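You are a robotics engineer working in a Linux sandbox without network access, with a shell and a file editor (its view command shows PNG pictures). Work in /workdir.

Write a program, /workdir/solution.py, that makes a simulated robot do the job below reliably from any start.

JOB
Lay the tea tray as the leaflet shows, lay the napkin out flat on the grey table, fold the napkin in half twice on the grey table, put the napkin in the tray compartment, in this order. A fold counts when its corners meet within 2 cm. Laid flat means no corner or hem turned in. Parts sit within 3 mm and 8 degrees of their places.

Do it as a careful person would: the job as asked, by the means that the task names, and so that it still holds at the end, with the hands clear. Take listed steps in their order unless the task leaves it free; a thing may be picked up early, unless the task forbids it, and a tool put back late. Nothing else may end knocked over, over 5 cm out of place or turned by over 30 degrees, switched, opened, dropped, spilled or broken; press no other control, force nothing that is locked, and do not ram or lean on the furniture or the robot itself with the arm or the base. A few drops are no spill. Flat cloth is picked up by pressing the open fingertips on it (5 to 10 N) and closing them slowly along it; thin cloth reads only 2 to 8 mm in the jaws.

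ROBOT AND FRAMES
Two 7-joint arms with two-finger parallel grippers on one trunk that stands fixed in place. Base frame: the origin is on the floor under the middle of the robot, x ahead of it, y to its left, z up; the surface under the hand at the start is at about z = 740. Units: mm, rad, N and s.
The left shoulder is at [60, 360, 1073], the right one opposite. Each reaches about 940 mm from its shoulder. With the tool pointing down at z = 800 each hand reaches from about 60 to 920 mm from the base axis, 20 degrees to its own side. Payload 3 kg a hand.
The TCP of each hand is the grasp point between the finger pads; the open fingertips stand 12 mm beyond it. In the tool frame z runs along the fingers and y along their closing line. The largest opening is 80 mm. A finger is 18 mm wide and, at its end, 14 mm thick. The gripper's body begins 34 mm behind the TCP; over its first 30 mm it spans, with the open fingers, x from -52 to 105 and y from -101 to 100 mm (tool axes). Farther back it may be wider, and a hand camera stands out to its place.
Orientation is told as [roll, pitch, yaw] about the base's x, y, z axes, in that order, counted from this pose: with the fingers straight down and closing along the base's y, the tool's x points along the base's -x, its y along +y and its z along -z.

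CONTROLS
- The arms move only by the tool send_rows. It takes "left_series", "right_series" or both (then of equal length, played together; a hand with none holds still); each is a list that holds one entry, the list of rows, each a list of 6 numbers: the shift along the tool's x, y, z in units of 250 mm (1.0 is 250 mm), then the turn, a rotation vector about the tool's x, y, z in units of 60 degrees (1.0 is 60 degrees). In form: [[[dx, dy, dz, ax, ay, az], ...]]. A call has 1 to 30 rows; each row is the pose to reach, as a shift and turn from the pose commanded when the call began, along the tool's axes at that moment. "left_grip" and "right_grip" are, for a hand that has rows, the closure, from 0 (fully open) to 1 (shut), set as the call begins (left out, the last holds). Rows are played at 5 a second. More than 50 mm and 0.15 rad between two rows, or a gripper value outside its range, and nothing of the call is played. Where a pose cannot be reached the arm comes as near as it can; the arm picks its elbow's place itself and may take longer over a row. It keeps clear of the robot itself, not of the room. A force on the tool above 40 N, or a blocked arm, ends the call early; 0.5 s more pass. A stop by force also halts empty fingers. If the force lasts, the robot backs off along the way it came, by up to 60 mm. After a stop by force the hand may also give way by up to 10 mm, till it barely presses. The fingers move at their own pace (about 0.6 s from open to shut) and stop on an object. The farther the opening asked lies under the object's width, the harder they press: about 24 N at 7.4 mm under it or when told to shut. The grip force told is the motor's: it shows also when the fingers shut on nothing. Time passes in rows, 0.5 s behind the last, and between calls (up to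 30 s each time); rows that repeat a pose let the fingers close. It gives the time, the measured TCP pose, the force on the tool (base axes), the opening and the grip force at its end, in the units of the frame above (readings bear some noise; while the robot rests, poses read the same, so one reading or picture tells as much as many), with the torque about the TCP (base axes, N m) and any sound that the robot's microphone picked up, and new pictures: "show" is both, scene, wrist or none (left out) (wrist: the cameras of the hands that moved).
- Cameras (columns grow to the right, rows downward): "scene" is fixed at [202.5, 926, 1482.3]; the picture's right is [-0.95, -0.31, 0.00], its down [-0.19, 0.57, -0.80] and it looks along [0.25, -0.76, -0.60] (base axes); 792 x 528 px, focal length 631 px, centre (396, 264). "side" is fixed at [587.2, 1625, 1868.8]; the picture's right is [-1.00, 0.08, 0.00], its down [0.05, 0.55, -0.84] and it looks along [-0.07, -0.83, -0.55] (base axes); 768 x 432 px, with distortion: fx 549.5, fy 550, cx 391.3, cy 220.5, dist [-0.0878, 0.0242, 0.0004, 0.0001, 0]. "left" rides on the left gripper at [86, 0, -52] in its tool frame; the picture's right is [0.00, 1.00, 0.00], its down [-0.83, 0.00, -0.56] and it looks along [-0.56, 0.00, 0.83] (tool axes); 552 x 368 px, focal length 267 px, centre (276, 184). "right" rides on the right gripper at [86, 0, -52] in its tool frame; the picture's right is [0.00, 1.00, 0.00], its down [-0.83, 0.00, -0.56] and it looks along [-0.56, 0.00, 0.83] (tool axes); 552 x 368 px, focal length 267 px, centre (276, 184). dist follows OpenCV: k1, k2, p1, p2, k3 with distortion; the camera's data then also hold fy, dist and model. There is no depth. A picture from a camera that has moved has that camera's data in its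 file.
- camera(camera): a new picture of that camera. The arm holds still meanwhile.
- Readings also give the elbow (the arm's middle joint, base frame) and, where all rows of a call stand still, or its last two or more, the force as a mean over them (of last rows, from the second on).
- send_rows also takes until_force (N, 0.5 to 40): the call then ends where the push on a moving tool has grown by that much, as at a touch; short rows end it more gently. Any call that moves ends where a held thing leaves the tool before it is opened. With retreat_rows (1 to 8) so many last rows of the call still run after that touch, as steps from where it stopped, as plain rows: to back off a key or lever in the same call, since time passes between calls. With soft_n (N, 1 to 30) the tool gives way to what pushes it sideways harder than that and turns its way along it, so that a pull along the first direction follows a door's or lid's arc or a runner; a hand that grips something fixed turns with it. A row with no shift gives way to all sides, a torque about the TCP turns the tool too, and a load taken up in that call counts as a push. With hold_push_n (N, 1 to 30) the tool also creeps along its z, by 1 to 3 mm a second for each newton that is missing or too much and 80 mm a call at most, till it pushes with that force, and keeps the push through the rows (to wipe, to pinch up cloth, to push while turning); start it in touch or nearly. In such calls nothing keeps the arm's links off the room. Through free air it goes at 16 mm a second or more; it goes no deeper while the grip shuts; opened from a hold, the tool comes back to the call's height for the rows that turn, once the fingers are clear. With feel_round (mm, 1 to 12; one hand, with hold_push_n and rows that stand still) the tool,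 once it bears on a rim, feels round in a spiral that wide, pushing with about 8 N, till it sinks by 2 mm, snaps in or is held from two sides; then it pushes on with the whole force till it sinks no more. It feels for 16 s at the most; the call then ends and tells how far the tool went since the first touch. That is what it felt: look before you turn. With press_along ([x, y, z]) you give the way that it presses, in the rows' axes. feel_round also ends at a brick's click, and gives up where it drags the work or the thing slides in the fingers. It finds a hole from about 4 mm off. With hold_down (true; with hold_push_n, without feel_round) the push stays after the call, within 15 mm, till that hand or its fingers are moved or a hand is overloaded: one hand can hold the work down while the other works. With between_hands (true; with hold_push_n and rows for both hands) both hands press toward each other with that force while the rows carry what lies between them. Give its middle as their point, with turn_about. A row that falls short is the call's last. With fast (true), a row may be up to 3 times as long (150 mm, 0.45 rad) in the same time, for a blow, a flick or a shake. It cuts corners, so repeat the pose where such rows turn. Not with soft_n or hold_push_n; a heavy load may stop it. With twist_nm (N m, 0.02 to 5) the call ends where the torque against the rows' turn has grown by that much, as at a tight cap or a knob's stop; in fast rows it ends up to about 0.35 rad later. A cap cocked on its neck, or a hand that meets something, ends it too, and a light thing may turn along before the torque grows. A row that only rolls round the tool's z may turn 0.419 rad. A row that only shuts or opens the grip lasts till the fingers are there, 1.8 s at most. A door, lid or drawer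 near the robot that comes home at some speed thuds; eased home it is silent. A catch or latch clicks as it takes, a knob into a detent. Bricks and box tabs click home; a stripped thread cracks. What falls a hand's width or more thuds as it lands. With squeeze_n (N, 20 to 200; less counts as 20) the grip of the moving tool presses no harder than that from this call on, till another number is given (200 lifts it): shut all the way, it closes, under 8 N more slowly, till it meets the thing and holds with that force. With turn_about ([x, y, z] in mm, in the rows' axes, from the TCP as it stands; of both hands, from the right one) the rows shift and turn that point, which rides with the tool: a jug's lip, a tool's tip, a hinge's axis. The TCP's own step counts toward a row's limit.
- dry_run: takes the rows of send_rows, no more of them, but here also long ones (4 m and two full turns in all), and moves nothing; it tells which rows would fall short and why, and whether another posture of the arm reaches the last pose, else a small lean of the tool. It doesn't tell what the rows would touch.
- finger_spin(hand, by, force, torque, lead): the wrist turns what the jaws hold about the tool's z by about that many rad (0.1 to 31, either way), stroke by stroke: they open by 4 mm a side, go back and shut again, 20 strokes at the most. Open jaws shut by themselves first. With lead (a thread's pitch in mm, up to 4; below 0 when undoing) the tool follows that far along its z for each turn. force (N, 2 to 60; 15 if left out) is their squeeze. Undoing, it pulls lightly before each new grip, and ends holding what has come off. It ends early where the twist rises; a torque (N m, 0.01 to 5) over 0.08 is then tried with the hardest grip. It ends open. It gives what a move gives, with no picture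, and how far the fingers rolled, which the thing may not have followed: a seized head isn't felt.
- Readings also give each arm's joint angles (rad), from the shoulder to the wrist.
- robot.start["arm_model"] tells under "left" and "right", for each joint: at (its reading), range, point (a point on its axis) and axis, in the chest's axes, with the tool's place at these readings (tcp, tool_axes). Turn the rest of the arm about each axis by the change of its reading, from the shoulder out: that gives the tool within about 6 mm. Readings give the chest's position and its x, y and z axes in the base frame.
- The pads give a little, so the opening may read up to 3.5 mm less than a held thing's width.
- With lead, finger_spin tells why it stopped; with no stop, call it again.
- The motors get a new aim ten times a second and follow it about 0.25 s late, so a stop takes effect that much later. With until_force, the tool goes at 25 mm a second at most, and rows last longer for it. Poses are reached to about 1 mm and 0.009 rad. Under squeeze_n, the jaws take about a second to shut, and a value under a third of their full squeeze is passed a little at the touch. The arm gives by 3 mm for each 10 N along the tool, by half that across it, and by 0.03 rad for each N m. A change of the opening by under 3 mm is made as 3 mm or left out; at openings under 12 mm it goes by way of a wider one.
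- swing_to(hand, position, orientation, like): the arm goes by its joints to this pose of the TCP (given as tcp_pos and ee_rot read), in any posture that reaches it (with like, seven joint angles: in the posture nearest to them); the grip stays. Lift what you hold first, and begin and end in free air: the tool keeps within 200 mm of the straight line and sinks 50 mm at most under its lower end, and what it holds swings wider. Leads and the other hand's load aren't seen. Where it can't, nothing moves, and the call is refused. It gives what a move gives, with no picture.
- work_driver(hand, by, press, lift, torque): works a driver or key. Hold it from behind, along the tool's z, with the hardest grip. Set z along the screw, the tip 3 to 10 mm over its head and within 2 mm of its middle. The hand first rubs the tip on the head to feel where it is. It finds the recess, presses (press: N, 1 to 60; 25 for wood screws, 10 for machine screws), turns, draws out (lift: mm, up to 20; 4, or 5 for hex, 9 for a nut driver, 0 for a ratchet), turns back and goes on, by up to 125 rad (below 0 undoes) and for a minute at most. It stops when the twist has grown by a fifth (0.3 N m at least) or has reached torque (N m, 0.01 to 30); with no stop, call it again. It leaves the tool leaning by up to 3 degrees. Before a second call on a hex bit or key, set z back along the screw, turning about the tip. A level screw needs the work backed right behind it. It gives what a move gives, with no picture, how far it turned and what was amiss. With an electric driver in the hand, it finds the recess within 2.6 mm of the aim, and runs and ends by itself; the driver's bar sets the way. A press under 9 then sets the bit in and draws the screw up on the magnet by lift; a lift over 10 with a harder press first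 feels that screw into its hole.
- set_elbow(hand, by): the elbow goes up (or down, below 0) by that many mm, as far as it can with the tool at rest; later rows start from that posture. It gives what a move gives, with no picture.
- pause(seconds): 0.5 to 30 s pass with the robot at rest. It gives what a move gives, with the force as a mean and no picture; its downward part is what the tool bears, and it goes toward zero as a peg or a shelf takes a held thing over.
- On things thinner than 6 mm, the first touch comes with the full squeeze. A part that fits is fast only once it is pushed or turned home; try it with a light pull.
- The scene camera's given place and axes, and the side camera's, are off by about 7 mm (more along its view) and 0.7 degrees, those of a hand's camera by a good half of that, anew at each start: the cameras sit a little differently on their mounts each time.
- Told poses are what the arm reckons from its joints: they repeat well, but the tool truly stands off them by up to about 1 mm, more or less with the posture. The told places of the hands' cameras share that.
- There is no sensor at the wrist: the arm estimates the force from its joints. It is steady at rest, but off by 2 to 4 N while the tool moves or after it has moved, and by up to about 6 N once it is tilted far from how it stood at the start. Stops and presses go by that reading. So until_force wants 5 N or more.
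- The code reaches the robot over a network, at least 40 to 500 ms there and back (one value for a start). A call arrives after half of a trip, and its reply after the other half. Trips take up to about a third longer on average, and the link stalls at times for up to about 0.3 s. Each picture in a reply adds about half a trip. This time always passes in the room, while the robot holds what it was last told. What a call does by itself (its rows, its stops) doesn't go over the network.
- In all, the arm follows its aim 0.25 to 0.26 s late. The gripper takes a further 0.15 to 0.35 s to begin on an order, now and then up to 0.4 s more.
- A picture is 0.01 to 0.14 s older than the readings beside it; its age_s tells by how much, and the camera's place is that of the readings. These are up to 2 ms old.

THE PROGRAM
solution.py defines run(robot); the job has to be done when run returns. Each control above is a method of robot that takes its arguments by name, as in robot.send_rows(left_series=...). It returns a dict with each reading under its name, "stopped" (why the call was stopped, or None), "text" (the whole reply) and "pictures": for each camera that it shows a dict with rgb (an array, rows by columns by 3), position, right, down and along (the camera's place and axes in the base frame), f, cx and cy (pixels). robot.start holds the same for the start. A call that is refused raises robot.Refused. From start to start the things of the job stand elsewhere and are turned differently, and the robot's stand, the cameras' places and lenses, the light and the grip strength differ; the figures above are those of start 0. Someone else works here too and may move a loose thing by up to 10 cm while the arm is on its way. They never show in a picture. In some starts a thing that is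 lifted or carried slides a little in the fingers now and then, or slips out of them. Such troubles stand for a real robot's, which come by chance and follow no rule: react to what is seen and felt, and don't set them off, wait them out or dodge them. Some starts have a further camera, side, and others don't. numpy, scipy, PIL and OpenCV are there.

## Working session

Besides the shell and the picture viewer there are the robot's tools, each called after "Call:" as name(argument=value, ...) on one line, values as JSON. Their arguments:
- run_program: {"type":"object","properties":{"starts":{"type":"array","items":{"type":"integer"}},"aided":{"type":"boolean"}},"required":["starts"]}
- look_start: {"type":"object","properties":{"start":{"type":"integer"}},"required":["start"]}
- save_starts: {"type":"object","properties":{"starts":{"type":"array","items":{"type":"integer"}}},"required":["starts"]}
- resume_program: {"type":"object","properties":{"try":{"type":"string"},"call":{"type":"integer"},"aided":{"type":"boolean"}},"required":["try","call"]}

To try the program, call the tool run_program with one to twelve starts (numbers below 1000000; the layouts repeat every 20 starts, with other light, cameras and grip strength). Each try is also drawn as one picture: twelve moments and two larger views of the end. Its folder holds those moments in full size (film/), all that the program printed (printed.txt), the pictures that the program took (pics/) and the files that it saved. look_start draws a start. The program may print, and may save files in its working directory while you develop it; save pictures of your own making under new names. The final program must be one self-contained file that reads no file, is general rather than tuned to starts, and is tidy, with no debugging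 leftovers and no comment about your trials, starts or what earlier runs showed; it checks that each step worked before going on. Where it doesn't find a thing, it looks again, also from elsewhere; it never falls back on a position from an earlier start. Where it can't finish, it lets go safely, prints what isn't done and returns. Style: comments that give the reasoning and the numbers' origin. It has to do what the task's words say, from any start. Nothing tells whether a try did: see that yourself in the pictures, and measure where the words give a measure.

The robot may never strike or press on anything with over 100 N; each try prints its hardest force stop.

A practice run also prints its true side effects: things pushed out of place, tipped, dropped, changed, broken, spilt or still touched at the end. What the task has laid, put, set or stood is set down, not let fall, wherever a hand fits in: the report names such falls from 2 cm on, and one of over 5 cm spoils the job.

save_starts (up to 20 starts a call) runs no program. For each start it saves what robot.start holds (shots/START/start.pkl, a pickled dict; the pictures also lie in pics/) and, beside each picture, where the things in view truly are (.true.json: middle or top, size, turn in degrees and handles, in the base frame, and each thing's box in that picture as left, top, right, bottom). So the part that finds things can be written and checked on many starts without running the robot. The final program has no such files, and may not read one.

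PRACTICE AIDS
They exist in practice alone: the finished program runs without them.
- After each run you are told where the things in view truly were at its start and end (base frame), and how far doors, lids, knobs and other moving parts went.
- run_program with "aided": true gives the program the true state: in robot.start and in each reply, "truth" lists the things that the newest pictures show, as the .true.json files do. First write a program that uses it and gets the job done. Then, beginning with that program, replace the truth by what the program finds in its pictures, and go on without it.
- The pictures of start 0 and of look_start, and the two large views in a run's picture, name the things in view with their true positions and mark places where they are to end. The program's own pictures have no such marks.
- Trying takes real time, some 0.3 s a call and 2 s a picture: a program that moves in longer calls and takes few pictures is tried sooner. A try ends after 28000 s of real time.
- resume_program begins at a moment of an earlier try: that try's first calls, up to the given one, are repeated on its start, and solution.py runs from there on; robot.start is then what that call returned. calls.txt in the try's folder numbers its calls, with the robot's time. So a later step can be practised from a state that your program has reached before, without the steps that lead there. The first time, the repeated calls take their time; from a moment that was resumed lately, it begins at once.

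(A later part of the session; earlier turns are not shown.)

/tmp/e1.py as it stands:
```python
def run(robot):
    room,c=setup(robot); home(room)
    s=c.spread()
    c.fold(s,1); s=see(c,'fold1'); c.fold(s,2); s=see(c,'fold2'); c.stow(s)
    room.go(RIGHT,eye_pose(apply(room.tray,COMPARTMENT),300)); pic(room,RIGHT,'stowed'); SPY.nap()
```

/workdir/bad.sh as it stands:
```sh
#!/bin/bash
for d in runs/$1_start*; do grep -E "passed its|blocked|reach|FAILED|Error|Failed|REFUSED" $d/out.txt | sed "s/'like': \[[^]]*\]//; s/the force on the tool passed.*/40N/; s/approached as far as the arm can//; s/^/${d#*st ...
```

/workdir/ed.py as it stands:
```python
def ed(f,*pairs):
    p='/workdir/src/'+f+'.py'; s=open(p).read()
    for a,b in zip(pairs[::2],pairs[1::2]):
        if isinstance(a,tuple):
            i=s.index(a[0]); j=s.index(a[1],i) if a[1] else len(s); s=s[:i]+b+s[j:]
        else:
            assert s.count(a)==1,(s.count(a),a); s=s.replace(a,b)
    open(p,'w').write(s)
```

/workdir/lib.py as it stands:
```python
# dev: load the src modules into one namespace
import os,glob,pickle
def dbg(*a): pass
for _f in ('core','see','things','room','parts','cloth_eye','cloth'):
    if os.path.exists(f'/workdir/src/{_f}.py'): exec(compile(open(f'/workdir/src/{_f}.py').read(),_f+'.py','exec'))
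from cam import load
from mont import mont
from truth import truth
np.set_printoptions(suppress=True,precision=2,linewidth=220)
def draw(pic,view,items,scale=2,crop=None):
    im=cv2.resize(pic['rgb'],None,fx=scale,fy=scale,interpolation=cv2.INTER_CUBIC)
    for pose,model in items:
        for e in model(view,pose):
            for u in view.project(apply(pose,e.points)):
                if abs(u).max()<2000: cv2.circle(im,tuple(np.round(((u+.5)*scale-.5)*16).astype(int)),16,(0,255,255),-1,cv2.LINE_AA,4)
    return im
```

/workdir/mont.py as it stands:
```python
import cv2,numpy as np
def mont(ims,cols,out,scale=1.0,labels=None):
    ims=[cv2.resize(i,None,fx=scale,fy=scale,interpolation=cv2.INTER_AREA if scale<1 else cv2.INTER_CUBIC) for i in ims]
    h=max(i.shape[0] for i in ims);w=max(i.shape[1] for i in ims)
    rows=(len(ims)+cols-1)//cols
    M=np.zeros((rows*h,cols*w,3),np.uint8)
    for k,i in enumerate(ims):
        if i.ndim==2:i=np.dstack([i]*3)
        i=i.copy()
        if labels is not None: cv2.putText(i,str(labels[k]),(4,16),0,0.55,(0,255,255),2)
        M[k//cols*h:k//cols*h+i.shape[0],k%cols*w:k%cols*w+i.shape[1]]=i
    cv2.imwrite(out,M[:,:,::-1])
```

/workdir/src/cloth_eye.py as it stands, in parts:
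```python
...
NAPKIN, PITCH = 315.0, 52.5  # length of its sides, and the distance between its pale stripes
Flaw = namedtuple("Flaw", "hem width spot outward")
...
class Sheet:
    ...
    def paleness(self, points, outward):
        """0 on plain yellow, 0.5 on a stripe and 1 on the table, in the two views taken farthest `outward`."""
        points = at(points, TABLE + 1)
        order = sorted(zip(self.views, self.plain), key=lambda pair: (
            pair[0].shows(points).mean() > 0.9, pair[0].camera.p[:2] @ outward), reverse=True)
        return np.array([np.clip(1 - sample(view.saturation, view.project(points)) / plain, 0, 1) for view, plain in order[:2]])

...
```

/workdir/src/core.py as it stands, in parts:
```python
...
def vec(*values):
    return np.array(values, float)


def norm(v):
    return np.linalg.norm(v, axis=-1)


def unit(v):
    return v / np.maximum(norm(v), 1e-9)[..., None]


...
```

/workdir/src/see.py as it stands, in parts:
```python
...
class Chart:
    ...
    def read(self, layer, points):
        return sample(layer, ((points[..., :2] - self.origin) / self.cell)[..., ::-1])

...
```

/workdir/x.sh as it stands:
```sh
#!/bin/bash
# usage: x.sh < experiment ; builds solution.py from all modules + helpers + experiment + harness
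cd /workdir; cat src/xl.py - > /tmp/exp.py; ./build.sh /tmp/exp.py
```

```bash
cd /workdir; cat src/see.py | sed -n 1,330p
```

```text
# ---------------------------------------------------------------- pictures

# The hand camera as told: its place in the tool frame, and its right, down and viewing axes.
CAMERA_PITCH = 0.596
CAMERA = Pose(vec(86, 0, -52), turn([0, -CAMERA_PITCH, 0]) @ turn(np.pi / 2 * UP))
LIGHT, DARK, WARM, CLAY, GREEN, ANY = range(6)  # what falls off across an edge; ANY is light, either way


def apply(pose, points):
    return points @ pose.R.T + pose.p


def local(pose, points):
    return (points - pose.p) @ pose.R


def compose(a, b):
    return Pose(apply(a, b.p), a.R @ b.R)


def inverse(pose):
    return Pose(-pose.p @ pose.R, pose.R.T)


def nudged(pose, change):
    """The pose shifted and turned by six numbers along its own axes."""
    return compose(pose, Pose(change[:3], turn(change[3:])))


def box(*spans):
    return np.array(list(itertools.product(*spans)), float)


def sample(image, pixels, outside=0.0):
    flat = pixels.reshape(-1, 2)[:, ::-1].T
    return ndimage.map_coordinates(image, flat, np.float32, order=1, cval=outside).reshape(pixels.shape[:-1])


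def disc(radius):
    return cv2.getStructuringElement(cv2.MORPH_ELLIPSE, (2 * radius + 1,) * 2)


def grown(mask, by):
    operation = cv2.dilate if by > 0 else cv2.erode
    return operation(mask.astype(np.uint8), disc(abs(by))) > 0


def white_balanced(rgb):
    """Takes the colour cast out: the commonest nearly grey colour is the grey table."""
    image = cv2.GaussianBlur(rgb.astype(np.float32), (0, 0), 0.7) + 1
    pixels = image[::4, ::4].reshape(-1, 3)
    tints = np.log(pixels / pixels[:, 1:2])[pixels[:, 1] >= np.percentile(pixels[:, 1], 25)]
    cast = vec(0.04, 0, -0.04)
    for reach in (0.25, 0.12, 0.06):
        near = norm(tints - cast) < reach
        if near.mean() > 0.03:
            cast = np.median(tints[near], 0)
    return image / np.exp(cast).astype(np.float32)


class View:
    """A hand camera's picture, with its colours sorted and its pose corrected by `mount`."""

    def __init__(self, picture, mount):
        axes = np.column_stack([picture["right"], picture["down"], picture["along"]])
        self.told = Pose(vec(*picture["position"]), Rotation.from_matrix(axes).as_matrix())
        self.picture = picture
        self.tool = compose(self.told, inverse(CAMERA))
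        self.camera = nudged(self.told, mount)
        self.focal, self.centre = picture["f"], vec(picture["cx"], picture["cy"]) - 0.5
        r, g, b = cv2.split(white_balanced(picture["rgb"]))
        light = (r + g + b) / 3
        # The clay channel is weighted so that the tray's wood, like grey, gives nothing.
        # Colour comes out about half as sharp as light, hence the doubling.
        self.channels = (light, -light, 2 * (r - b), 2 * (r - 2.2 * g + 1.2 * b), 2 * (g - r), light)
        self.shape = light.shape
        # Between red (0) and yellow (1), clay lies at 0.2, the tray's wood at 0.44 and the napkin at 0.67.
        self.hue = (g - b) / np.maximum(r - b, 1)
        self.saturation = (r - b) / (r + 12)
        self.greenness = (g - r) / (g + 12)
        self.clear = np.ones(self.shape, bool)

    def project(self, points, camera=None):
        seen = local(camera or self.camera, points)
        return self.centre + self.focal * seen[..., :2] / np.maximum(seen[..., 2:], 5.0)

    def on_level(self, pixels, z):
        rays = at((pixels - self.centre) / self.focal, 1.0) @ self.camera.R.T
        return self.camera.p + rays * (z - self.camera.p[2]) / np.minimum(rays[..., 2:], -0.02)

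    def covered_by(self, points):
        mask = np.zeros(self.shape, np.uint8)
        cv2.fillConvexPoly(mask, cv2.convexHull(np.round(self.project(points)).astype(np.int32)), 1)
        return mask > 0

    def hide(self, points):
        self.clear &= ~grown(self.covered_by(points), 3)

    def hide_fingers(self, opening):
        tip = box((-9.5, 9.5), (0, 14.5), (-6.5, 12))
        shank = np.vstack([box((-9.5, 9.5), (4, 14.5), [-6]), box((-11, 11), (8, 27), (-22, -45))])
        for piece, side in itertools.product((tip, shank), (-1, 1)):
            self.hide(apply(self.tool, (piece + vec(0, opening / 2, 0)) * vec(1, side, 1)))
        return self

    def shows(self, points):
        return sample(self.clear, self.project(points)) > 0.99

    def colour(self, name):
        if name == "green":
            return self.clear & (self.greenness > 0.09)
        if name == "black":
            surround = cv2.morphologyEx(self.channels[LIGHT], cv2.MORPH_CLOSE, np.ones((121, 121), np.uint8))
            return self.clear & (self.channels[LIGHT] < 0.55 * surround) & (self.saturation < 0.25) & (self.greenness < 0.06)
        if name == "steel":
            # Steel mirrors the grey table and shows only by its sharp lights and darks.
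            contrast = cv2.morphologyEx(np.log(self.channels[LIGHT]), cv2.MORPH_GRADIENT, disc(3))
            return grown(self.clear & (self.saturation < 0.3), -5) & (contrast > 0.25)
        low, high, least = {"clay": (-0.2, 0.32, 0.28), "wood": (0.32, 0.55, 0.27), "yellow": (0.55, 0.95, 0.3)}[name]
        tinted = self.clear & (self.hue > low) & (self.hue < high)
        mask = tinted & (self.saturation > least)
        if name == "yellow":  # where two pale stripes cross, the napkin's saturation is down to 0.12
            mask |= tinted & grown(mask, 6) & (self.saturation > np.maximum(0.35 * cv2.dilate(self.saturation, disc(2)), 0.07))
        return mask


# ---------------------------------------------------------------- fitting models to edges

# Points of a model's edges in its own frame, for each the direction in the picture
# in which its channel falls off, and that channel.
Edges = namedtuple("Edges", "points normals channel")


def edges_of(view, pose, points, tangents, outward, channel):
    """Edges from points along curves; `outward` tells the side on which the channel is lower."""
    pixels, ahead, out = (view.project(apply(pose, p)) for p in (points, points + tangents, points + outward))
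    normals = across(unit(ahead - pixels))
    return Edges(points, normals * np.sign(np.sum(normals * (out - pixels), -1))[:, None], channel)


def line_edges(view, pose, a, b, outward, channel, count):
    points = a + np.linspace(0.06, 0.94, count)[:, None] * (b - a)
    return edges_of(view, pose, points, unit(b - a), outward, channel)


def circle(radius, z, count=48):
    return at(radius * heading(np.arange(count) * 2 * np.pi / count), z)


def circle_edges(view, pose, centre, radius, outward, channel):
    spokes = circle(1.0, 0.0, 36)
    return edges_of(view, pose, centre + radius * spokes, np.cross(UP, spokes), outward * spokes, channel)


def fall_off(view, edges, pixels, offsets, over=1.5):
    """How far the edges' channel falls within `over` px at each of `offsets` along the normals, and if that is in view."""
    spots = pixels[..., None, :] + offsets[:, None] * edges.normals[:, None, :]
    half = over / 2 * edges.normals[:, None, :]
    image = view.channels[edges.channel]
    fall = sample(image, spots - half, np.nan) - sample(image, spots + half, np.nan)
    visible = np.isfinite(fall) & (sample(view.clear, spots) > 0.5)
    fall = np.where(visible, fall, 0.0)
    return (abs(fall) if edges.channel == ANY else fall), visible


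def scan(views, pose, model, shifts, over=4.0):
    """Tries the model at each of `shifts` from `pose`; gives the best score (0 to 1) and pose."""
    score, count = np.zeros(len(shifts)), np.zeros(len(shifts))
    for view in views:
        for edges in model(view, pose):
            pixels = view.project(apply(pose, edges.points) + shifts[:, None])
            fall, visible = fall_off(view, edges, pixels, np.zeros(1), over)
            score += (fall / (abs(fall) + 10)).sum((1, 2))
            count += (0.25 + 0.75 * visible).sum((1, 2))  # what is out of sight counts a little against it
    best = np.argmax(score / count)
    return score[best] / count[best], shifted(pose, shifts[best])


def find_edges(view, pose, edges, reach):
    """The nearest clear edge within `reach` px of each model point: its pixel and a weight."""
    pixels = view.project(apply(pose, edges.points))
    offsets = np.arange(-reach - 0.5, reach + 0.6, 0.5)
    fall, visible = fall_off(view, edges, pixels, offsets)
    before, here, after = fall[:, :-2], fall[:, 1:-1], fall[:, 2:]
    peaks = (here > before) & (here >= after) & visible[:, :-2] & visible[:, 2:]
    merit = np.where(peaks, np.sqrt(np.maximum(here, 0)) * np.exp(-0.7 * (offsets[1:-1] / reach) ** 2), 0)
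    best = np.arange(len(pixels)), merit.argmax(1)
    between_samples = 0.25 * (before[best] - after[best]) / np.minimum((before - 2 * here + after)[best], -1e-6)
    found = pixels + (offsets[1:-1][best[1]] + np.clip(between_samples, -0.25, 0.25))[:, None] * edges.normals
    # Grain makes steps of up to 2 grey levels.
    return found, np.clip((here[best] - 2) / 5, 0, 1) * (merit[best] > 0) * visible[:, len(offsets) // 2]


def edge_misfit(views, poses, model, reach):
    """Matches a model to each view; gives a function from new poses and cameras to the misses in px."""
    matches = []
    for view, pose in zip(views, poses):
        groups = [(edges.points, edges.normals, *find_edges(view, pose, edges, reach)) for edges in model(view, pose)]
        matches.append([np.concatenate(column) for column in zip(*groups)])

    def misses(new_poses, cameras):
        return np.concatenate([
            weight * np.sum((view.project(apply(pose, points), camera) - found) * normals, -1)
            for view, pose, camera, (points, normals, found, weight) in zip(views, new_poses, cameras, matches)])
    return misses


def solve(misses, start, spread, reach):
    """Robust least squares of `misses`, with each unknown expected within its `spread` of zero."""
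    softness = 0.2 + 0.2 * reach

    def cost(x):
        miss = misses(x * spread) / softness
        return np.concatenate([softness * np.sign(miss) * np.sqrt(np.log1p(miss ** 2)), x])
    return least_squares(cost, start / spread, method="lm", max_nfev=25 * len(start), ftol=1e-5).x * spread


def fit(views, pose, model, spread, reaches):
    """The pose near `pose` at which the model's edges lie on those of the pictures."""
    change = np.zeros(6)
    for reach in reaches:
        misses = edge_misfit(views, [nudged(pose, change)] * len(views), model, reach)
        change = solve(lambda x: misses([nudged(pose, x)] * len(views), [view.camera for view in views]),
                       change, spread, reach)
    return nudged(pose, change)


def agreement(views, pose, model):
    """The share of the model's visible edges that the pictures bear out, and the share that is visible."""
    borne, shown = [], []
    for view in views:
        for edges in model(view, pose):
            points = apply(pose, edges.points)
            slack = 0.9 + 0.5 * view.focal / norm(pose.p - view.camera.p)  # about a pixel, and half a mm
            found, weight = find_edges(view, pose, edges, round(slack) + 2)
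            borne.append(weight * (norm(found - view.project(points)) < slack))
            shown.append(view.shows(points))
    borne, shown = np.concatenate(borne), np.concatenate(shown)
    return borne[shown].sum() / max(shown.sum(), 20), shown.mean()


# ---------------------------------------------------------------- the table from above


class Chart:
    """A grid over part of the table, on which pictures are laid as if seen from straight above."""

    def __init__(self, middle, half, cell):
        self.origin, self.cell = middle[:2] - half, cell
        self.points = np.stack(np.meshgrid(*map(np.arange, self.origin, middle[:2] + half, [cell] * 2), indexing="ij"), -1)

    def lay(self, view, image, z):
        """The picture at the level z; nan where the camera did not see that."""
        return sample(np.where(view.clear, image, np.nan), view.project(at(self.points, z)), np.nan)

    def share(self, views, colour, z):
        """The share of the views that show this colour, of those that show the place."""
        return mean_seen([self.lay(view, view.colour(colour), z) for view in views])

    def read(self, layer, points):
        return sample(layer, ((points[..., :2] - self.origin) / self.cell)[..., ::-1])

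    def slopes(self, views, z):
        """For each view, the relative rise of the light from cell to cell."""
        return np.array([np.stack(np.gradient(np.log(self.lay(view, view.channels[LIGHT], z))), -1) for view in views])

    def around(self, layer, offsets):
        """For each cell, the mean of the layer at these offsets from it."""
        cells = np.round(offsets[:, :2] / self.cell).astype(int)
        reach = abs(cells).max(0)
        kernel = np.zeros(2 * reach + 1, np.float32)
        kernel[tuple((cells + reach).T)] = 1
        return cv2.filter2D(layer.astype(np.float32), -1, kernel / kernel.sum(), borderType=cv2.BORDER_CONSTANT)

    def rising(self, slopes, way):
        """Where the light rises sharply in the direction `way`, to within a cell; shadows' flanks stay under 2%."""
        rise = mean_seen(np.clip((slopes @ way[:2].astype(np.float32) - 0.02) / 0.04, 0, 1))
        return cv2.dilate(rise, disc(1))

    def outline(self, slopes, half, R):
        """How well each cell suits as the middle of a bright rectangle; the root favours evidence on every side."""
        return np.mean([np.sqrt(0.01 + self.around(self.rising(slopes, -R @ outward), np.linspace(*ends, 200) @ R.T))
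                        for outward, _, ends in sides(half)], 0)

    def best_pose(self, score, degrees):
        """The level pose, turned by one of `degrees`, at which the layer score(rotation) is highest."""
        found = []
        for R in (turn(np.radians(angle) * UP) for angle in degrees):
            layer = score(R)
            best = np.unravel_index(layer.argmax(), layer.shape)
            found.append((layer[best], Pose(at(self.points[best], TABLE), R)))
        return best_of(found)


def sides(half):
    """For each side of a rectangle: its outward direction, its distance from the middle and its two ends."""
    for outward in circle(1.0, 0.0, 4).round():
        middle, along = outward * at(half, 0), np.cross(UP, outward) * at(half, 0)
        yield outward, norm(middle), np.array([middle - along, middle + along])


def grid(half, step):
    """Points that fill a level rectangle, at most `step` apart."""
    return box(*(np.linspace(-h, h, 2 * int(np.ceil(h / step)) + 1) for h in half), [0])


def outside(pose, half, points):
    """How far points lie outside a level rectangle; below zero within it."""
    beyond = abs(local(pose, at(points, pose.p[2]))[..., :2]) - half
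    return norm(np.maximum(beyond, 0)) + np.minimum(beyond.max(-1), 0)


def mean_seen(layers):
    return np.nansum(layers, 0) / np.maximum(np.isfinite(layers).sum(0), 1)


def first(entry):
    return entry[0]


def best_of(scored):
    return max(scored, key=first)[1]
```

```bash
cd /workdir; python3 - <<'E'
from ed import ed
ed('cloth_eye',("        tips, depths = [corner.tip",None),'''        tips, depths = vec(*(corner.tip for corner in self.handles)), np.arange(-40, 400)
        for a, b, c, d in (np.roll(tips, -side, 0) for side in range(4)):
            steps = np.arange(4, max(norm(b - a) - 3, 5), 3)
            shares = steps[:, None] / norm(b - a)
            ways = unit((1 - shares) * (d - a) + shares * (c - b))
            strip = (a + shares * (b - a))[:, None] + depths[:, None] * ways[:, None]
            cloth = self.chart.read(self.mask, strip) > 0.5
            pale = ndimage.uniform_filter(self.paleness(strip[:, :180], -ways.mean(0)).mean(0), (7, 3), mode="nearest")
            edges = np.minimum(cloth.argmax(1), 110)
            hems = PITCH - 15 - vec(*(profile[edge + 15:edge + 64].argmax() for profile, edge in zip(pale, edges)))
            hems -= np.clip(np.percentile(hems, 30), -3, 3)  # the pattern is 2.5 mm off the napkin's middle
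            widths = (NAPKIN - len(depths) + edges + cloth[:, ::-1].argmax(1)) * (np.minimum(steps, steps[::-1]) > 30)
            yield from (Flaw(hem, width, points[edge], -way)
                        for hem, width, points, edge, way in zip(hems, widths, strip, edges, ways) if hem > 7 or width > 9)
''')
ed('cloth',"yield 10 + width, self.drag","yield 10 + width / 2, self.drag")
E
./x.sh < /tmp/e1.py; python3 mock.py 032_2; grep -v '^  #' /tmp/m_start2/out.txt | grep -v NAP | cut -c1-170 | sed -n 12,45p
```

```text
1792 solution.py
ise Failed("the napkin does not lie flat")
Failed: the napkin does not lie flat

calls 242 time 20 Traceback (most recent call last):
  File "/workdir/solution.py", line 1780, in run
    try: _run(SPY)
         ~~~~^^^^^
  File "/workdir/solution.py", line 1732, in run
    s=c.spread()
  File "/workdir/solution.py", line 1662, in spread
    raise Failed("the napkin does not lie flat")
Failed: the napkin does not lie flat


DO drag (0, 3) 140.4 ['left', 'right'] [([644.0, 219.0], [51.0, 9.0]), ([658.0, 34.0], [35.0, -89.0])] None
SEE 3 dra(03) call 66 spread 0.842 [([648, 253], 0.96), ([423, 238], -0.0), ([384, -43], 1.0), ([701, -42], 1.0)]
FLAWS [(7, 52, 691, 185), (2, 51, 578, 212), (0, 51, 598, -49)] 239
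DO drag (0, 1) 93.8 ['left', 'right'] [([647.0, 239.0], [47.0, 7.0]), ([431.0, 227.0], [-27.0, 6.0])] None
SEE 4 dra(01) call 86 spread 0.966 [([694, 270], 1.0), ([402, 244], -0.0), ([385, -48], 1.0), ([700, -42], 1.0)]
FLAWS [(0, 30, 702, 193), (25, 28, 417, 175), (25, 0, 401, 237)] 52
DO scrape 3 37.8 ['right'] [([466.0, 142.0], [-161.0, 0.0])] None
PIC over call 95 [305.  142.2 751.6] w 80 [426.0, 215.0, 741.0]
None
SEE 5 scr3 call 105 spread 0.955 [([686, 248], 0.0), ([414, 239], -0.0), ([385, -69], 1.0), ([699, -56], 0.0)]
FLAWS [(40, 0, 405, 219), (34, 23, 401, 207), (25, 17, 397, 165)] 175
DO skim 3 35.2 ['right'] [([446.0, 221.0], [-70.0, -2.0])] None
SEE 6 ski3 call 119 spread 0.986 [([684, 254], 0.0), ([405, 242], -0.0), ([386, -72], 1.0), ([699, -56], 1.0)]
FLAWS [(39, 0, 402, 238), (16, 8, 386, 195), (15, 7, 385, 192)] 56
DO scrape 4 30.2 ['right'] [([454.0, 103.0], [-149.0, 0.0])] None
PIC over call 128 [305.  103.4 751.6] w 80 [413.0, 217.0, 741.0]
None
SEE 7 scr4 call 138 spread 1.01 [([694, 251], 0.74), ([406, 243], -0.0), ([386, -70], 1.0), ([700, -65], 1.0)]
FLAWS [(32, 0, 403, 238), (23, 0, 395, 226), (18, 0, 391, 214)] 32
DO tweak 3 24.2 ['left'] [([422.0, 215.0], [-0.0, 0.0])] None
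SEE 8 twe3 call 156 spread 1.03 [([694, 255], 1.0), ([376, 200], 0.15), ([384, -71], 1.0), ([700, -66], 1.0)]
FLAWS [(30, 0, 379, 206), (9, 0, 391, 230)] 5
DO drag (1, 2) 40.8 ['left', 'right'] [([388.0, 199.0], [-3.0, 38.0]), ([394.0, -63.0], [-0.0, 5.0])] None
SEE 9 dra(12) call 174 spread 1.03 [([694, 256], 1.0), ([398, 242], -0.0), ([384, -71], 1.0), ([700, -67], 1.0)]
FLAWS [(22, 0, 394, 238), (15, 0, 387, 225), (9, 0, 383, 213)] 9
DO scrape 3 36.2 ['right'] [([460.0, 134.0], [-155.0, 0.0])] None
PIC over call 183 [305.  133.8 751.6] w 80 [405.0, 216.0, 742.0]
None
SEE 10 scr3 call 193 spread 1.03 [([694, 256], 1.0), ([398, 242], -0.0), ([384, -71], 1.0), ([700, -67], 1.0)]
FLAWS [(22, 0, 394, 238), (15, 0, 387, 225), (9, 0, 383, 213)] 9
DO skim 3 26.2 ['right'] [([436.0, 232.0], [-70.0, -3.0])] None
SEE 11 ski3 call 207 spread 1.03 [([694, 256], 1.0), ([398, 242], -0.0), ([384, -71], 1.0), ([700, -67], 1.0)]
FLAWS [(22, 0, 394, 238), (15, 0, 387, 225), (9, 0, 383, 213)] 9
DO tweak 3 19.2 ['left'] [([414.0, 215.0], [-0.0, 0.0])] None
```

Call:
run_program(starts=[2,4,13,14,17,18], aided=true)

```text
start 2: the program ran to its end; ended at 445 s after 246 calls; force stops 0; side effects: none; picture: runs/033_start2/film.png
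truly, at the start (base frame, mm): tea tray middle [515.0, -254.0, 752.0], turned 79.0 degrees; clay teapot middle [615.0, 443.0, 779.0], turned 145.0 degrees; tea infuser middle [436.0, 505.0, 773.0], turned -90.0 degrees; teapot lid middle [485.0, 409.0, 763.0], turned -137.0 degrees; cup saucer middle [383.0, 351.0, 756.0], turned -161.0 degrees; tea cup middle [361.0, 426.0, 769.0], turned -144.0 degrees; napkin middle [503.0, 99.0, 762.0], its own corners [[417.0, 90.0, 741.0], [461.0, 169.0, 741.0], [540.0, 165.0, 741.0], [539.0, -22.0, 741.0]], 25% lying open; grey table top [635.0, 58.0, 740.0], turned 90.0 degrees; tray compartment top [569.0, -265.0, 748.0], turned 79.0 degrees; leaflet middle [841.0, 131.0, 873.0], turned -86.0 degrees; white parts board middle [483.0, 425.0, 744.0], turned -76.0 degrees
truly, at the end (base frame, mm): tea tray middle [515.0, -254.0, 752.0], turned 79.0 degrees; clay teapot middle [615.0, 443.0, 779.0], turned 145.0 degrees; tea infuser middle [436.0, 505.0, 773.0], turned -90.0 degrees; teapot lid middle [485.0, 409.0, 763.0], turned -137.0 degrees; cup saucer middle [383.0, 351.0, 756.0], turned -161.0 degrees; tea cup middle [361.0, 426.0, 769.0], turned -144.0 degrees; napkin middle [540.0, -199.0, 759.0], its own corners [[683.0, -188.0, 749.0], [500.0, -115.0, 754.0], [634.0, -165.0, 771.0], [567.0, -333.0, 749.0]], 31% lying open; grey table top [635.0, 58.0, 740.0], turned 90.0 degrees; tray compartment top [569.0, -265.0, 748.0], turned 79.0 degrees; white parts board middle [483.0, 425.0, 744.0], turned -76.0 degrees

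start 4: the program ran to its end; ended at 301 s after 150 calls; force stops 0; side effects: none; picture: runs/033_start4/film.png
truly, at the start (base frame, mm): tea tray middle [487.0, -267.0, 752.0], turned -155.0 degrees; clay teapot middle [574.0, 445.0, 779.0], turned -70.0 degrees; tea infuser middle [434.0, 510.0, 773.0], turned -89.0 degrees; teapot lid middle [435.0, 426.0, 763.0], turned -89.0 degrees; cup saucer middle [319.0, 388.0, 756.0], turned 29.0 degrees; tea cup middle [351.0, 514.0, 769.0], turned -89.0 degrees; napkin middle [508.0, 66.0, 761.0], its own corners [[414.0, 42.0, 741.0], [453.0, 141.0, 741.0], [524.0, 125.0, 743.0], [541.0, -47.0, 741.0]], 28% lying open; grey table top [585.0, 58.0, 740.0], turned 90.0 degrees; tray compartment top [464.0, -217.0, 748.0], turned -155.0 degrees; leaflet middle [809.0, 93.0, 873.0], turned -90.0 degrees
truly, at the end (base frame, mm): tea tray middle [487.0, -267.0, 752.0], turned -155.0 degrees; clay teapot middle [574.0, 445.0, 779.0], turned -70.0 degrees; tea infuser middle [434.0, 510.0, 773.0], turned -89.0 degrees; teapot lid middle [435.0, 426.0, 763.0], turned -89.0 degrees; cup saucer middle [319.0, 388.0, 756.0], turned 29.0 degrees; tea cup middle [351.0, 514.0, 769.0], turned -89.0 degrees; napkin middle [449.0, -200.0, 762.0], its own corners [[523.0, -172.0, 749.0], [423.0, -232.0, 749.0], [463.0, -248.0, 751.0], [541.0, -241.0, 749.0]], 23% lying open; grey table top [585.0, 58.0, 740.0], turned 90.0 degrees; tray compartment top [464.0, -217.0, 748.0], turned -155.0 degrees; white parts board middle [449.0, 469.0, 744.0], turned -89.0 degrees; leaflet middle [809.0, 93.0, 873.0], turned -90.0 degrees

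start 13: the program ran to its end; ended at 268 s after 143 calls; force stops 1, the hardest at 40 N; side effects: none; picture: runs/033_start13/film.png
truly, at the start (base frame, mm): tea tray middle [512.0, -479.0, 752.0], turned 5.0 degrees; clay teapot middle [593.0, 273.0, 776.0], turned 35.0 degrees; tea infuser middle [342.0, 188.0, 773.0], turned 162.0 degrees; teapot lid middle [436.0, 341.0, 761.0], turned -153.0 degrees; cup saucer middle [319.0, 268.0, 756.0], turned -97.0 degrees; tea cup middle [321.0, 371.0, 763.0], turned -172.0 degrees; napkin middle [526.0, -53.0, 757.0], its own corners [[439.0, -66.0, 741.0], [486.0, 32.0, 741.0], [578.0, 22.0, 747.0], [536.0, -169.0, 741.0]], 26% lying open; grey table top [585.0, -92.0, 740.0], turned 90.0 degrees; tray compartment top [516.0, -534.0, 748.0], turned 5.0 degrees; leaflet middle [770.0, -33.0, 873.0], turned -93.0 degrees; white parts board middle [435.0, 242.0, 744.0], turned -95.0 degrees
truly, at the end (base frame, mm): tea tray middle [512.0, -479.0, 752.0], turned 5.0 degrees; clay teapot middle [593.0, 273.0, 776.0], turned 35.0 degrees; tea infuser middle [342.0, 188.0, 773.0], turned 162.0 degrees; teapot lid middle [436.0, 341.0, 761.0], turned -153.0 degrees; cup saucer middle [319.0, 268.0, 756.0], turned -97.0 degrees; tea cup middle [321.0, 371.0, 763.0], turned -172.0 degrees; napkin middle [467.0, -41.0, 741.0], its own corners [[284.0, -180.0, 741.0], [334.0, 136.0, 741.0], [648.0, 100.0, 744.0], [607.0, -222.0, 741.0]], 98% lying open; grey table top [585.0, -92.0, 740.0], turned 90.0 degrees; tray compartment top [516.0, -534.0, 748.0], turned 5.0 degrees; leaflet middle [770.0, -33.0, 873.0], turned -93.0 degrees; white parts board middle [435.0, 242.0, 744.0], turned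 -95.0 degrees
ds cannot get at the fold")
<run_path>.Failed: the hands cannot get at the fold

start 14: the program ran to its end; ended at 701 s after 406 calls; force stops 3, the hardest at 40 N; side effects: none; picture: runs/033_start14/film.png
truly, at the start (base frame, mm): tea tray middle [461.0, -254.0, 752.0], turned -140.0 degrees; clay teapot middle [557.0, 378.0, 776.0], turned 45.0 degrees; tea infuser middle [435.0, 451.0, 773.0], turned -4.0 degrees; teapot lid middle [304.0, 462.0, 763.0], turned -14.0 degrees; cup saucer middle [357.0, 383.0, 756.0], turned 85.0 degrees; tea cup middle [306.0, 591.0, 762.0], turned 98.0 degrees; napkin middle [465.0, 148.0, 761.0], its own corners [[376.0, 139.0, 741.0], [393.0, 242.0, 741.0], [484.0, 214.0, 741.0], [492.0, 15.0, 741.0]], 28% lying open; grey table top [585.0, 108.0, 740.0], turned 90.0 degrees; tray compartment top [426.0, -212.0, 748.0], turned -140.0 degrees; leaflet middle [822.0, 89.0, 873.0], turned -90.0 degrees; white parts board middle [437.0, 476.0, 744.0], turned -86.0 degrees
truly, at the end (base frame, mm): tea tray middle [461.0, -254.0, 752.0], turned -140.0 degrees; clay teapot middle [557.0, 378.0, 776.0], turned 45.0 degrees; tea infuser middle [435.0, 451.0, 773.0], turned -4.0 degrees; teapot lid middle [304.0, 462.0, 763.0], turned -14.0 degrees; cup saucer middle [357.0, 383.0, 756.0], turned 85.0 degrees; tea cup middle [306.0, 591.0, 762.0], turned 98.0 degrees; napkin middle [428.0, -201.0, 763.0], its own corners [[505.0, -262.0, 750.0], [442.0, -246.0, 748.0], [509.0, -218.0, 749.0], [524.0, -239.0, 749.0]], 19% lying open; grey table top [585.0, 108.0, 740.0], turned 90.0 degrees; tray compartment top [426.0, -212.0, 748.0], turned -140.0 degrees; leaflet middle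 [822.0, 89.0, 873.0], turned -90.0 degrees
ot get to its goal")
<run_path>.Failed: the right hand does not get to its goal

start 17: the program ran to its end; ended at 407 s after 208 calls; force stops 0; side effects: none; picture: runs/033_start17/film.png
truly, at the start (base frame, mm): tea tray middle [471.0, -337.0, 752.0], turned -73.0 degrees; clay teapot middle [577.0, 449.0, 779.0], turned 123.0 degrees; tea infuser middle [450.0, 445.0, 773.0], turned 44.0 degrees; teapot lid middle [533.0, 282.0, 763.0], turned 82.0 degrees; cup saucer middle [298.0, 273.0, 748.0], turned 162.0 degrees; tea cup middle [340.0, 421.0, 769.0], turned -66.0 degrees; napkin middle [511.0, 36.0, 759.0], its own corners [[425.0, 22.0, 741.0], [467.0, 114.0, 741.0], [571.0, 110.0, 741.0], [547.0, -93.0, 741.0]], 25% lying open; grey table top [585.0, 8.0, 740.0], turned 90.0 degrees; tray compartment top [419.0, -353.0, 748.0], turned -73.0 degrees; leaflet middle [752.0, 77.0, 873.0], turned -86.0 degrees; white parts board middle [470.0, 365.0, 744.0], turned -86.0 degrees
truly, at the end (base frame, mm): tea tray middle [471.0, -337.0, 752.0], turned -73.0 degrees; clay teapot middle [577.0, 449.0, 779.0], turned 123.0 degrees; tea infuser middle [450.0, 445.0, 773.0], turned 44.0 degrees; teapot lid middle [533.0, 282.0, 763.0], turned 82.0 degrees; cup saucer middle [298.0, 273.0, 748.0], turned 162.0 degrees; tea cup middle [340.0, 421.0, 769.0], turned -66.0 degrees; napkin middle [420.0, -344.0, 761.0], its own corners [[458.0, -420.0, 749.0], [409.0, -387.0, 750.0], [464.0, -391.0, 749.0], [510.0, -406.0, 749.0]], 22% lying open; grey table top [585.0, 8.0, 740.0], turned 90.0 degrees; tray compartment top [419.0, -353.0, 748.0], turned -73.0 degrees; white parts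 board middle [470.0, 365.0, 744.0], turned -86.0 degrees

start 18: the program ran to its end; ended at 556 s after 311 calls; force stops 2, the hardest at 40 N; side effects: none; picture: runs/033_start18/film.png
truly, at the start (base frame, mm): tea tray middle [530.0, -303.0, 752.0], turned 163.0 degrees; clay teapot middle [626.0, 449.0, 779.0], turned -149.0 degrees; tea infuser middle [468.0, 487.0, 773.0], turned -1.0 degrees; teapot lid middle [492.0, 337.0, 763.0], turned 88.0 degrees; cup saucer middle [415.0, 356.0, 756.0], turned -87.0 degrees; tea cup middle [337.0, 418.0, 763.0], turned -44.0 degrees; napkin middle [519.0, 101.0, 761.0], its own corners [[427.0, 98.0, 741.0], [463.0, 197.0, 741.0], [544.0, 165.0, 741.0], [595.0, -29.0, 741.0]], 28% lying open; grey table top [635.0, 58.0, 740.0], turned 90.0 degrees; tray compartment top [546.0, -250.0, 748.0], turned 163.0 degrees; leaflet middle [842.0, 113.0, 873.0], turned -84.0 degrees; white parts board middle [510.0, 406.0, 744.0], turned -87.0 degrees
truly, at the end (base frame, mm): tea tray middle [530.0, -303.0, 752.0], turned 163.0 degrees; clay teapot middle [626.0, 449.0, 779.0], turned -149.0 degrees; tea infuser middle [468.0, 487.0, 773.0], turned -1.0 degrees; teapot lid middle [492.0, 337.0, 763.0], turned 88.0 degrees; cup saucer middle [415.0, 356.0, 756.0], turned -87.0 degrees; tea cup middle [337.0, 418.0, 763.0], turned -44.0 degrees; napkin middle [555.0, -235.0, 762.0], its own corners [[604.0, -308.0, 749.0], [535.0, -142.0, 760.0], [615.0, -272.0, 752.0], [623.0, -302.0, 749.0]], 25% lying open; grey table top [635.0, 58.0, 740.0], turned 90.0 degrees; tray compartment top [546.0, -250.0, 748.0], turned 163.0 degrees; white parts board middle [510.0, 406.0, 744.0],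 turned -87.0 degrees
```

```bash
cd /workdir; ./bad.sh 033; python3 tops.py 033 2,4,13,17 "" 0.42 8
```

```text
13:  #96 send_rows {'hold_push_n': 6}  L[279.3,-181.5,756.3][0.0,-0.5,-0.47] w0.0 F[-0.6,1.5,1.2] R[530.4,-178.6,752.6][0.0,-0.0,2.23] w0.0 F[-0.6,-0.9,1.8] t184.7 stopped in row 7 (right hand): 40N
13:    raise Failed("the hands cannot get at the fold")
13:<run_path>.Failed: the hands cannot get at the fold
14:  #57 send_rows {'hold_push_n': 6}  L[641.8,-41.1,754.5][0.0,-0.0,-2.45] w0.0 F[1.1,2.0,1.8] R[379.0,262.6,756.0][0.0,-0.25,-0.01] w0.0 F[1.1,1.5,5.5] t104.2 stopped in row 8 (right hand): the arm was blocked; the commanded pos
14:  #174 send_rows {'hold_push_n': 6}  L[606.6,275.4,755.2][-0.0,0.25,-1.13] w0.0 F[-0.9,0.9,1.1] R[353.5,-28.5,752.9][0.0,-0.0,1.63] w0.0 F[1.2,0.1,-0.1] t304.0 stopped in row 9 (right hand): 40N
14:  #193 send_rows {'hold_push_n': 6}  L[601.5,-3.8,752.3][-0.01,-0.0,-2.36] w0.0 F[-0.7,1.6,-0.3] R[343.4,-3.7,756.7][0.01,-0.5,-0.04] w0.0 F[0.9,0.9,1.2] t335.2 stopped in row 8 (left hand): 40N
14:  #250 send_rows {'hold_push_n': 6}  L[568.6,272.4,754.2][-0.0,0.25,-1.09] w0.0 F[-0.9,0.7,-1.2] R[343.8,289.6,756.9][0.0,-0.5,0.5] w0.0 F[2.7,1.8,3.1] t430.1 stopped in row 7 (left hand): 40N
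14:  #400 swing_to REFUSED it found no way there; nothing moved
14:  #401 send_rows   R[509.7,-252.3,1024.2][0.0,0.6,0.0] w80.0 F[0.7,0.2,-0.4] t696.6  {'right hand out of reach, ': 'row 4 (row 4: the arm would meet the other arm; short by 45.0 mm and 0.0 rad)'} rt1112 
14:  #402 swing_to REFUSED it found no way there; nothing moved
14:  #403 send_rows   R[509.5,-251.3,1023.0][0.0,0.6,0.0] w80.0 F[0.7,0.1,0.0] t697.8  {'right hand out of reach, ': 'row 2 (row 2: the arm would meet the other arm; short by 43.0 mm and 0.0 rad)'} rt1113 
14:  #405 swing_to REFUSED it found no way there; nothing moved
14:  #406 send_rows   R[523.3,-216.1,980.1][0.0,0.6,0.0] w80.0 F[0.9,0.3,-0.4] t700.6  {'right hand out of reach, ': 'row 4 (row 4: the arm would meet the other arm; short by 17.0 mm and 0.0 rad)'} rt1116 
14:    raise Failed(f"the {hand} hand does not get to its goal")
14:<run_path>.Failed: the right hand does not get to its goal
17:  #160 send_rows {'left_grip': 0.0}  L[296.5,71.9,875.9][0.0,-0.5,0.06] w79.8 F[2.5,0.8,0.0] t302.1  {'left hand out of reach, ': 'row 1 (row 1: joint 1 at its end (1 is at the shoulder); short by 14.0 mm and 0.0 rad)'} rt459 
18:  #109 send_rows {'hold_push_n': 6}  L[352.3,-58.8,756.2][-0.0,-0.5,0.03] w0.0 F[-0.5,0.7,0.6] R[616.6,-43.5,752.1][0.0,-0.0,2.2] w0.0 F[1.6,-1.1,1.1] t195.4 stopped in row 8 (right hand): 40N
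18:  #129 send_rows {'hold_push_n': 6}  L[593.9,269.8,752.3][-0.0,0.0,-1.68] w0.0 F[-0.7,0.9,3.7] R[334.2,238.1,756.2][0.0,-0.5,0.54] w0.0 F[-1.4,0.7,0.5] t230.7 stopped in row 7 (left hand): 40N
18:  #149 send_rows {'hold_push_n': 6}  L[656.4,-58.3,753.5][-0.0,-0.0,-3.06] w0.0 F[-0.1,0.2,-1.3] R[367.5,218.9,753.5][0.0,0.0,0.07] w0.0 F[0.5,0.8,-0.6] t265.7 stopped in row 9 (right hand): the arm was blocked (forearm on the 
```

View /workdir/v/a.jpg

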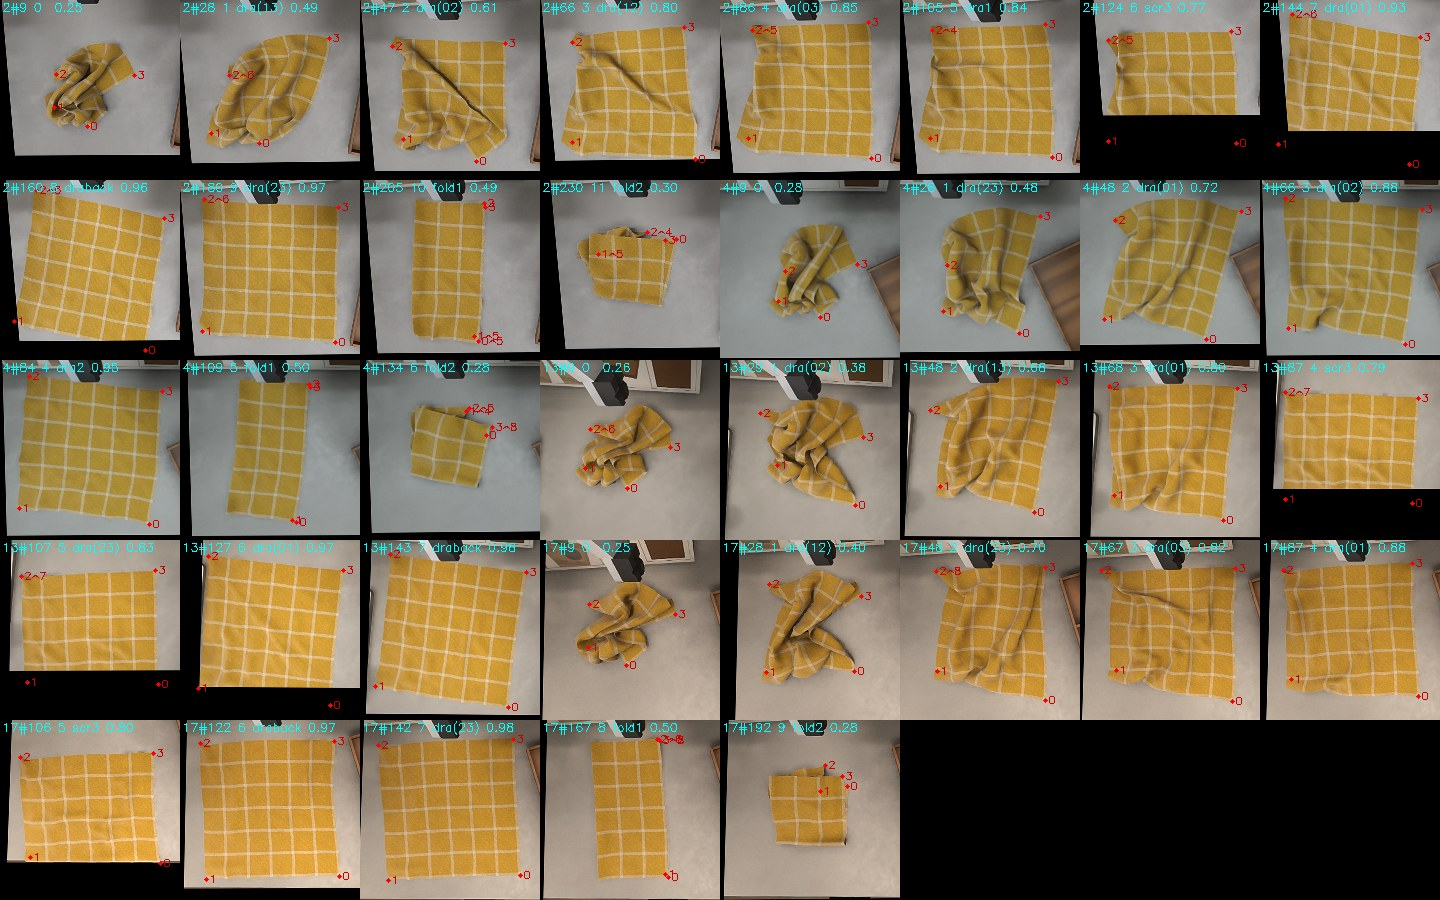

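```bash
cd /workdir; for s in 2 4 17 14 18; do echo "== $s"; sed -n '/SEE .* fold1/,$p' runs/033_start$s/out.txt | grep -E "^NAP|_grip': 1.0" | cut -c1-200; done; cat shown.py | head -30; ls runs/033_start4/film runs/033_start4/pics | head -60 | tr '\n' ' '
```

```text
== 2
NAP [[373, 27, 746], [386, 36, 746], [702, 14, 741], [693, 11, 742]] 0.49 760.0 [ 15.8 316.8   9.5 320.4] 
  #214 send_rows {'right_grip': 1.0, 'left_grip': 1.0, 'hold_push_n': 8.0}  L[555.9,168.2,756.6][0.0,-0.5,-1.68] w4.6 F[1.29,0.36,8.88] R[540.0,31.1,754.5][-0.0,-0.0,1.46] w8.7 F[-0.02,-0.27,8.09] t37
NAP [[604, 5, 741], [568, 150, 742], [616, 62, 746], [596, 26, 751]] 0.26 772.0 [149.4 100.3  41.5  24.6] 
NAP [[604, 2, 741], [564, 185, 747], [617, 74, 745], [599, 30, 742]] 0.28 775.0 [187.4 123.   47.6  28.5] 
NAP [[605, -4, 741], [571, 182, 746], [623, 66, 745], [603, 24, 744]] 0.3 771.0 [189.1 127.1  46.5  28.2] 
  #237 send_rows {'right_grip': 1.0, 'hold_push_n': 8.0}  R[547.3,106.9,756.1][-0.01,-0.0,1.58] w2.7 F[-0.82,-0.15,7.68] t426.5   rt685 
NAP [[698, -163, 765], [500, -116, 755], [646, -143, 768], [608, -300, 863]] 0.29 920.0 [203.7 149.  187.4 191. ] 
NAP [[683, -188, 749], [500, -115, 754], [634, -165, 771], [567, -333, 749]] 0.31 800.0 [197.1 144.  182.2 185.7] 
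== 4
NAP [[351, 63, 741], [358, 72, 741], [681, 31, 741], [673, 30, 741]] 0.5 755.0 [ 11.4 325.6   8.1 323.7] 
  #118 send_rows {'right_grip': 1.0, 'left_grip': 1.0, 'hold_push_n': 8.0}  L[534.8,189.5,756.7][0.0,-0.5,-1.68] w2.5 F[-1.06,-0.2,9.39] R[520.8,56.2,754.7][-0.0,-0.0,1.47] w7.9 F[-0.37,-2.94,8.03] t2
NAP [[585, 38, 741], [627, 98, 741], [633, 90, 741], [573, 29, 741]] 0.28 768.0 [73.2 10.  85.6 15. ] 
NAP [[549, 45, 741], [604, 97, 745], [611, 91, 747], [572, 31, 751]] 0.25 774.0 [75.8  9.4 71.7 28.7] 
NAP [[551, 39, 741], [608, 87, 745], [614, 80, 746], [570, 24, 749]] 0.28 773.0 [74.6  9.3 71.3 25.5] 
  #141 send_rows {'right_grip': 1.0, 'hold_push_n': 8.0}  R[525.4,125.9,757.2][0.0,0.0,1.48] w3.6 F[-1.77,-0.44,8.78] t279.8   rt487 
NAP [[523, -172, 749], [440, -211, 814], [484, -240, 821], [519, -265, 859]] 0.12 937.0 [112.4  53.2  57.4 144.1] 
NAP [[523, -172, 749], [423, -232, 749], [463, -248, 751], [541, -241, 749]] 0.23 807.0 [116.6  43.1  78.3  71.3] 
== 17
NAP [[291, -77, 742], [297, -70, 741], [620, -52, 747], [616, -57, 749]] 0.5 752.0 [  9.3 323.6   6.7 325.7] 
  #176 send_rows {'right_grip': 1.0, 'left_grip': 1.0, 'hold_push_n': 8.0}  L[453.8,80.1,755.3][0.01,-0.25,-1.56] w2.0 F[2.42,-1.87,8.77] R[455.6,-59.9,755.6][0.0,-0.25,1.58] w1.8 F[-2.06,-4.44,7.3] t
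NAP [[499, -76, 741], [486, -15, 741], [537, -32, 743], [522, -60, 741]] 0.26 767.0 [62.4 53.8 31.8 28. ] 
NAP [[502, -71, 741], [491, -6, 741], [549, -16, 741], [524, -59, 741]] 0.27 764.0 [65.9 58.9 49.7 25.1] 
NAP [[502, -71, 741], [491, -7, 741], [551, -18, 741], [525, -60, 741]] 0.28 764.0 [64.9 61.  49.4 25.5] 
  #199 send_rows {'right_grip': 1.0, 'hold_push_n': 8.0}  R[452.6,15.9,755.8][-0.0,-0.0,1.63] w6.2 F[-0.2,-2.57,7.97] t386.2   rt626 
NAP [[448, -421, 856], [406, -385, 856], [440, -395, 838], [453, -421, 871]] 0.11 939.0 [55.3 39.7 44.  15.8] 
NAP [[458, -420, 749], [409, -387, 750], [464, -391, 749], [510, -406, 749]] 0.22 789.0 [59.1 55.2 48.4 53.9] 
== 14
NAP [[386, 53, 742], [380, 60, 741], [695, 70, 741], [703, 65, 741]] 0.48 757.0 [  9.3 315.2   9.4 317.2] 
  #369 send_rows {'right_grip': 1.0, 'left_grip': 1.0, 'hold_push_n': 8.0}  L[540.3,210.1,756.3][-0.0,0.5,1.57] w2.5 F[1.37,-0.37,9.67] R[540.1,69.2,756.5][-0.0,-0.25,1.56] w8.1 F[1.19,3.08,8.51] t633
NAP [[594, 61, 741], [586, 120, 740], [636, 122, 741], [612, 77, 741]] 0.26 775.0 [59.5 50.  51.  24.1] 
NAP [[592, 60, 741], [590, 125, 740], [639, 127, 741], [612, 78, 741]] 0.26 775.0 [65.  49.1 55.9 26.9] 
NAP [[591, 59, 741], [589, 125, 740], [641, 124, 741], [612, 76, 741]] 0.28 775.0 [66.  52.  56.1 27. ] 
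  #392 send_rows {'left_grip': 1.0, 'hold_push_n': 8.0}  L[537.7,146.4,755.2][0.0,0.0,-1.33] w4.2 F[0.59,-0.28,8.42] t678.8   rt1037 
NAP [[477, -287, 897], [439, -255, 856], [469, -256, 854], [472, -275, 887]] 0.1 944.0 [64.4 30.1 38.2 16.4] 
== 18
NAP [[462, -86, 741], [561, 183, 741], [746, 53, 742], [759, 13, 741]] 0.54 787.0 [286.6 226.1  42.1 313.1] 
  #280 send_rows {'right_grip': 1.0, 'left_grip': 1.0, 'hold_push_n': 8.0}  L[597.3,136.2,756.1][0.0,-0.49,-1.52] w1.9 F[-0.82,-0.56,9.09] R[606.4,-40.7,753.5][-0.01,0.0,1.63] w2.1 F[-1.5,1.98,7.79] t
NAP [[657, -74, 741], [555, 141, 760], [705, 31, 741], [676, -53, 741]] 0.33 783.0 [238.7 187.   88.9  28.3] 
NAP [[653, -80, 741], [538, 157, 762], [699, 46, 741], [675, -59, 741]] 0.34 779.0 [264.3 196.7 107.7  30.4] 
NAP [[654, -80, 741], [541, 177, 755], [699, 46, 741], [676, -59, 741]] 0.35 779.0 [281.1 205.7 107.5  30.4] 
  #302 send_rows {'right_grip': 1.0, 'hold_push_n': 8.0}  R[605.7,39.2,754.5][-0.0,-0.01,1.48] w3.2 F[0.17,2.56,8.72] t536.8   rt766 
NAP [[589, -290, 842], [540, -155, 802], [582, -270, 798], [600, -283, 851]] 0.16 947.0 [149.1 122.5  57.5  15.8] 
NAP [[604, -308, 749], [535, -142, 760], [615, -272, 752], [623, -302, 749]] 0.25 791.0 [180.1 152.9  31.2  19.9] 
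# shown.py COLS SCALE RUN_startN:call,call ...  -> v/a.jpg   (pictures by call number)
import sys,pickle
from mont import *
ims=[];lab=[]
for a in sys.argv[3:]:
    run,calls=a.split(':'); L=pickle.load(open('/workdir/runs/'+run.replace('_','_start')+'/log.pkl','rb'))
    for c in calls.split(','):
        for n,r in L:
            k=int(n.split()[0][1:])
            if ('-' in c and int(c.split('-')[0])<=k<=int(c.split('-')[1])) or ('-' not in c and k==int(c)):
                cam,p=list(r['pictures'].items())[0];im=p['rgb']
                im=im[::-1,::-1] if cam in('left','right') else cv2.resize(im,(552,368),interpolation=cv2.INTER_AREA)
                ims.append(np.ascontiguousarray(im));lab.append(f'{run} {cam} {n}')
mont(ims,int(sys.argv[1]),'v/a.jpg',float(sys.argv[2]),lab)
runs/033_start4/film: 00_0s.png 01_19s.png 02_44s.png 03_63s.png 04_81s.png 05_98s.png 06_125s.png 07_151s.png 08_180s.png 09_213s.png 10_272s.png 11_301s.png  runs/033_start4/pics: 000_left.json 000_left.png 000_right.json 000_right.png 000_scene.json 000_scene.png 000_side.json 000_side.png 006_left.json 006_left.png 008_right.json 008_right.png 010_left.json 010_left.png 011_right.json 011_right.png 031_left.json 031_left.png 032_right.json 032_right.png 035_left.json 035_left.png 036_right.json 036_right.png 057_left.json 057_left.png 058_right.json 058_right.png 061_left.json 061_left.png 062_right.json 062_right.png 080_left.json 080_left.png 081_right.json 081_right.png 084_left.json 084_left.png 085_right.json 085_right.png 103_left.json 103_left.png 104_right.json 104_right.png 106_left.json 
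```

```bash
cd /workdir; python3 shown.py 4 0.68 033_4:120,122,133,134 033_17:178,180,191,192 033_17:201,208 033_4:143,150
```

```text
(no output)
```

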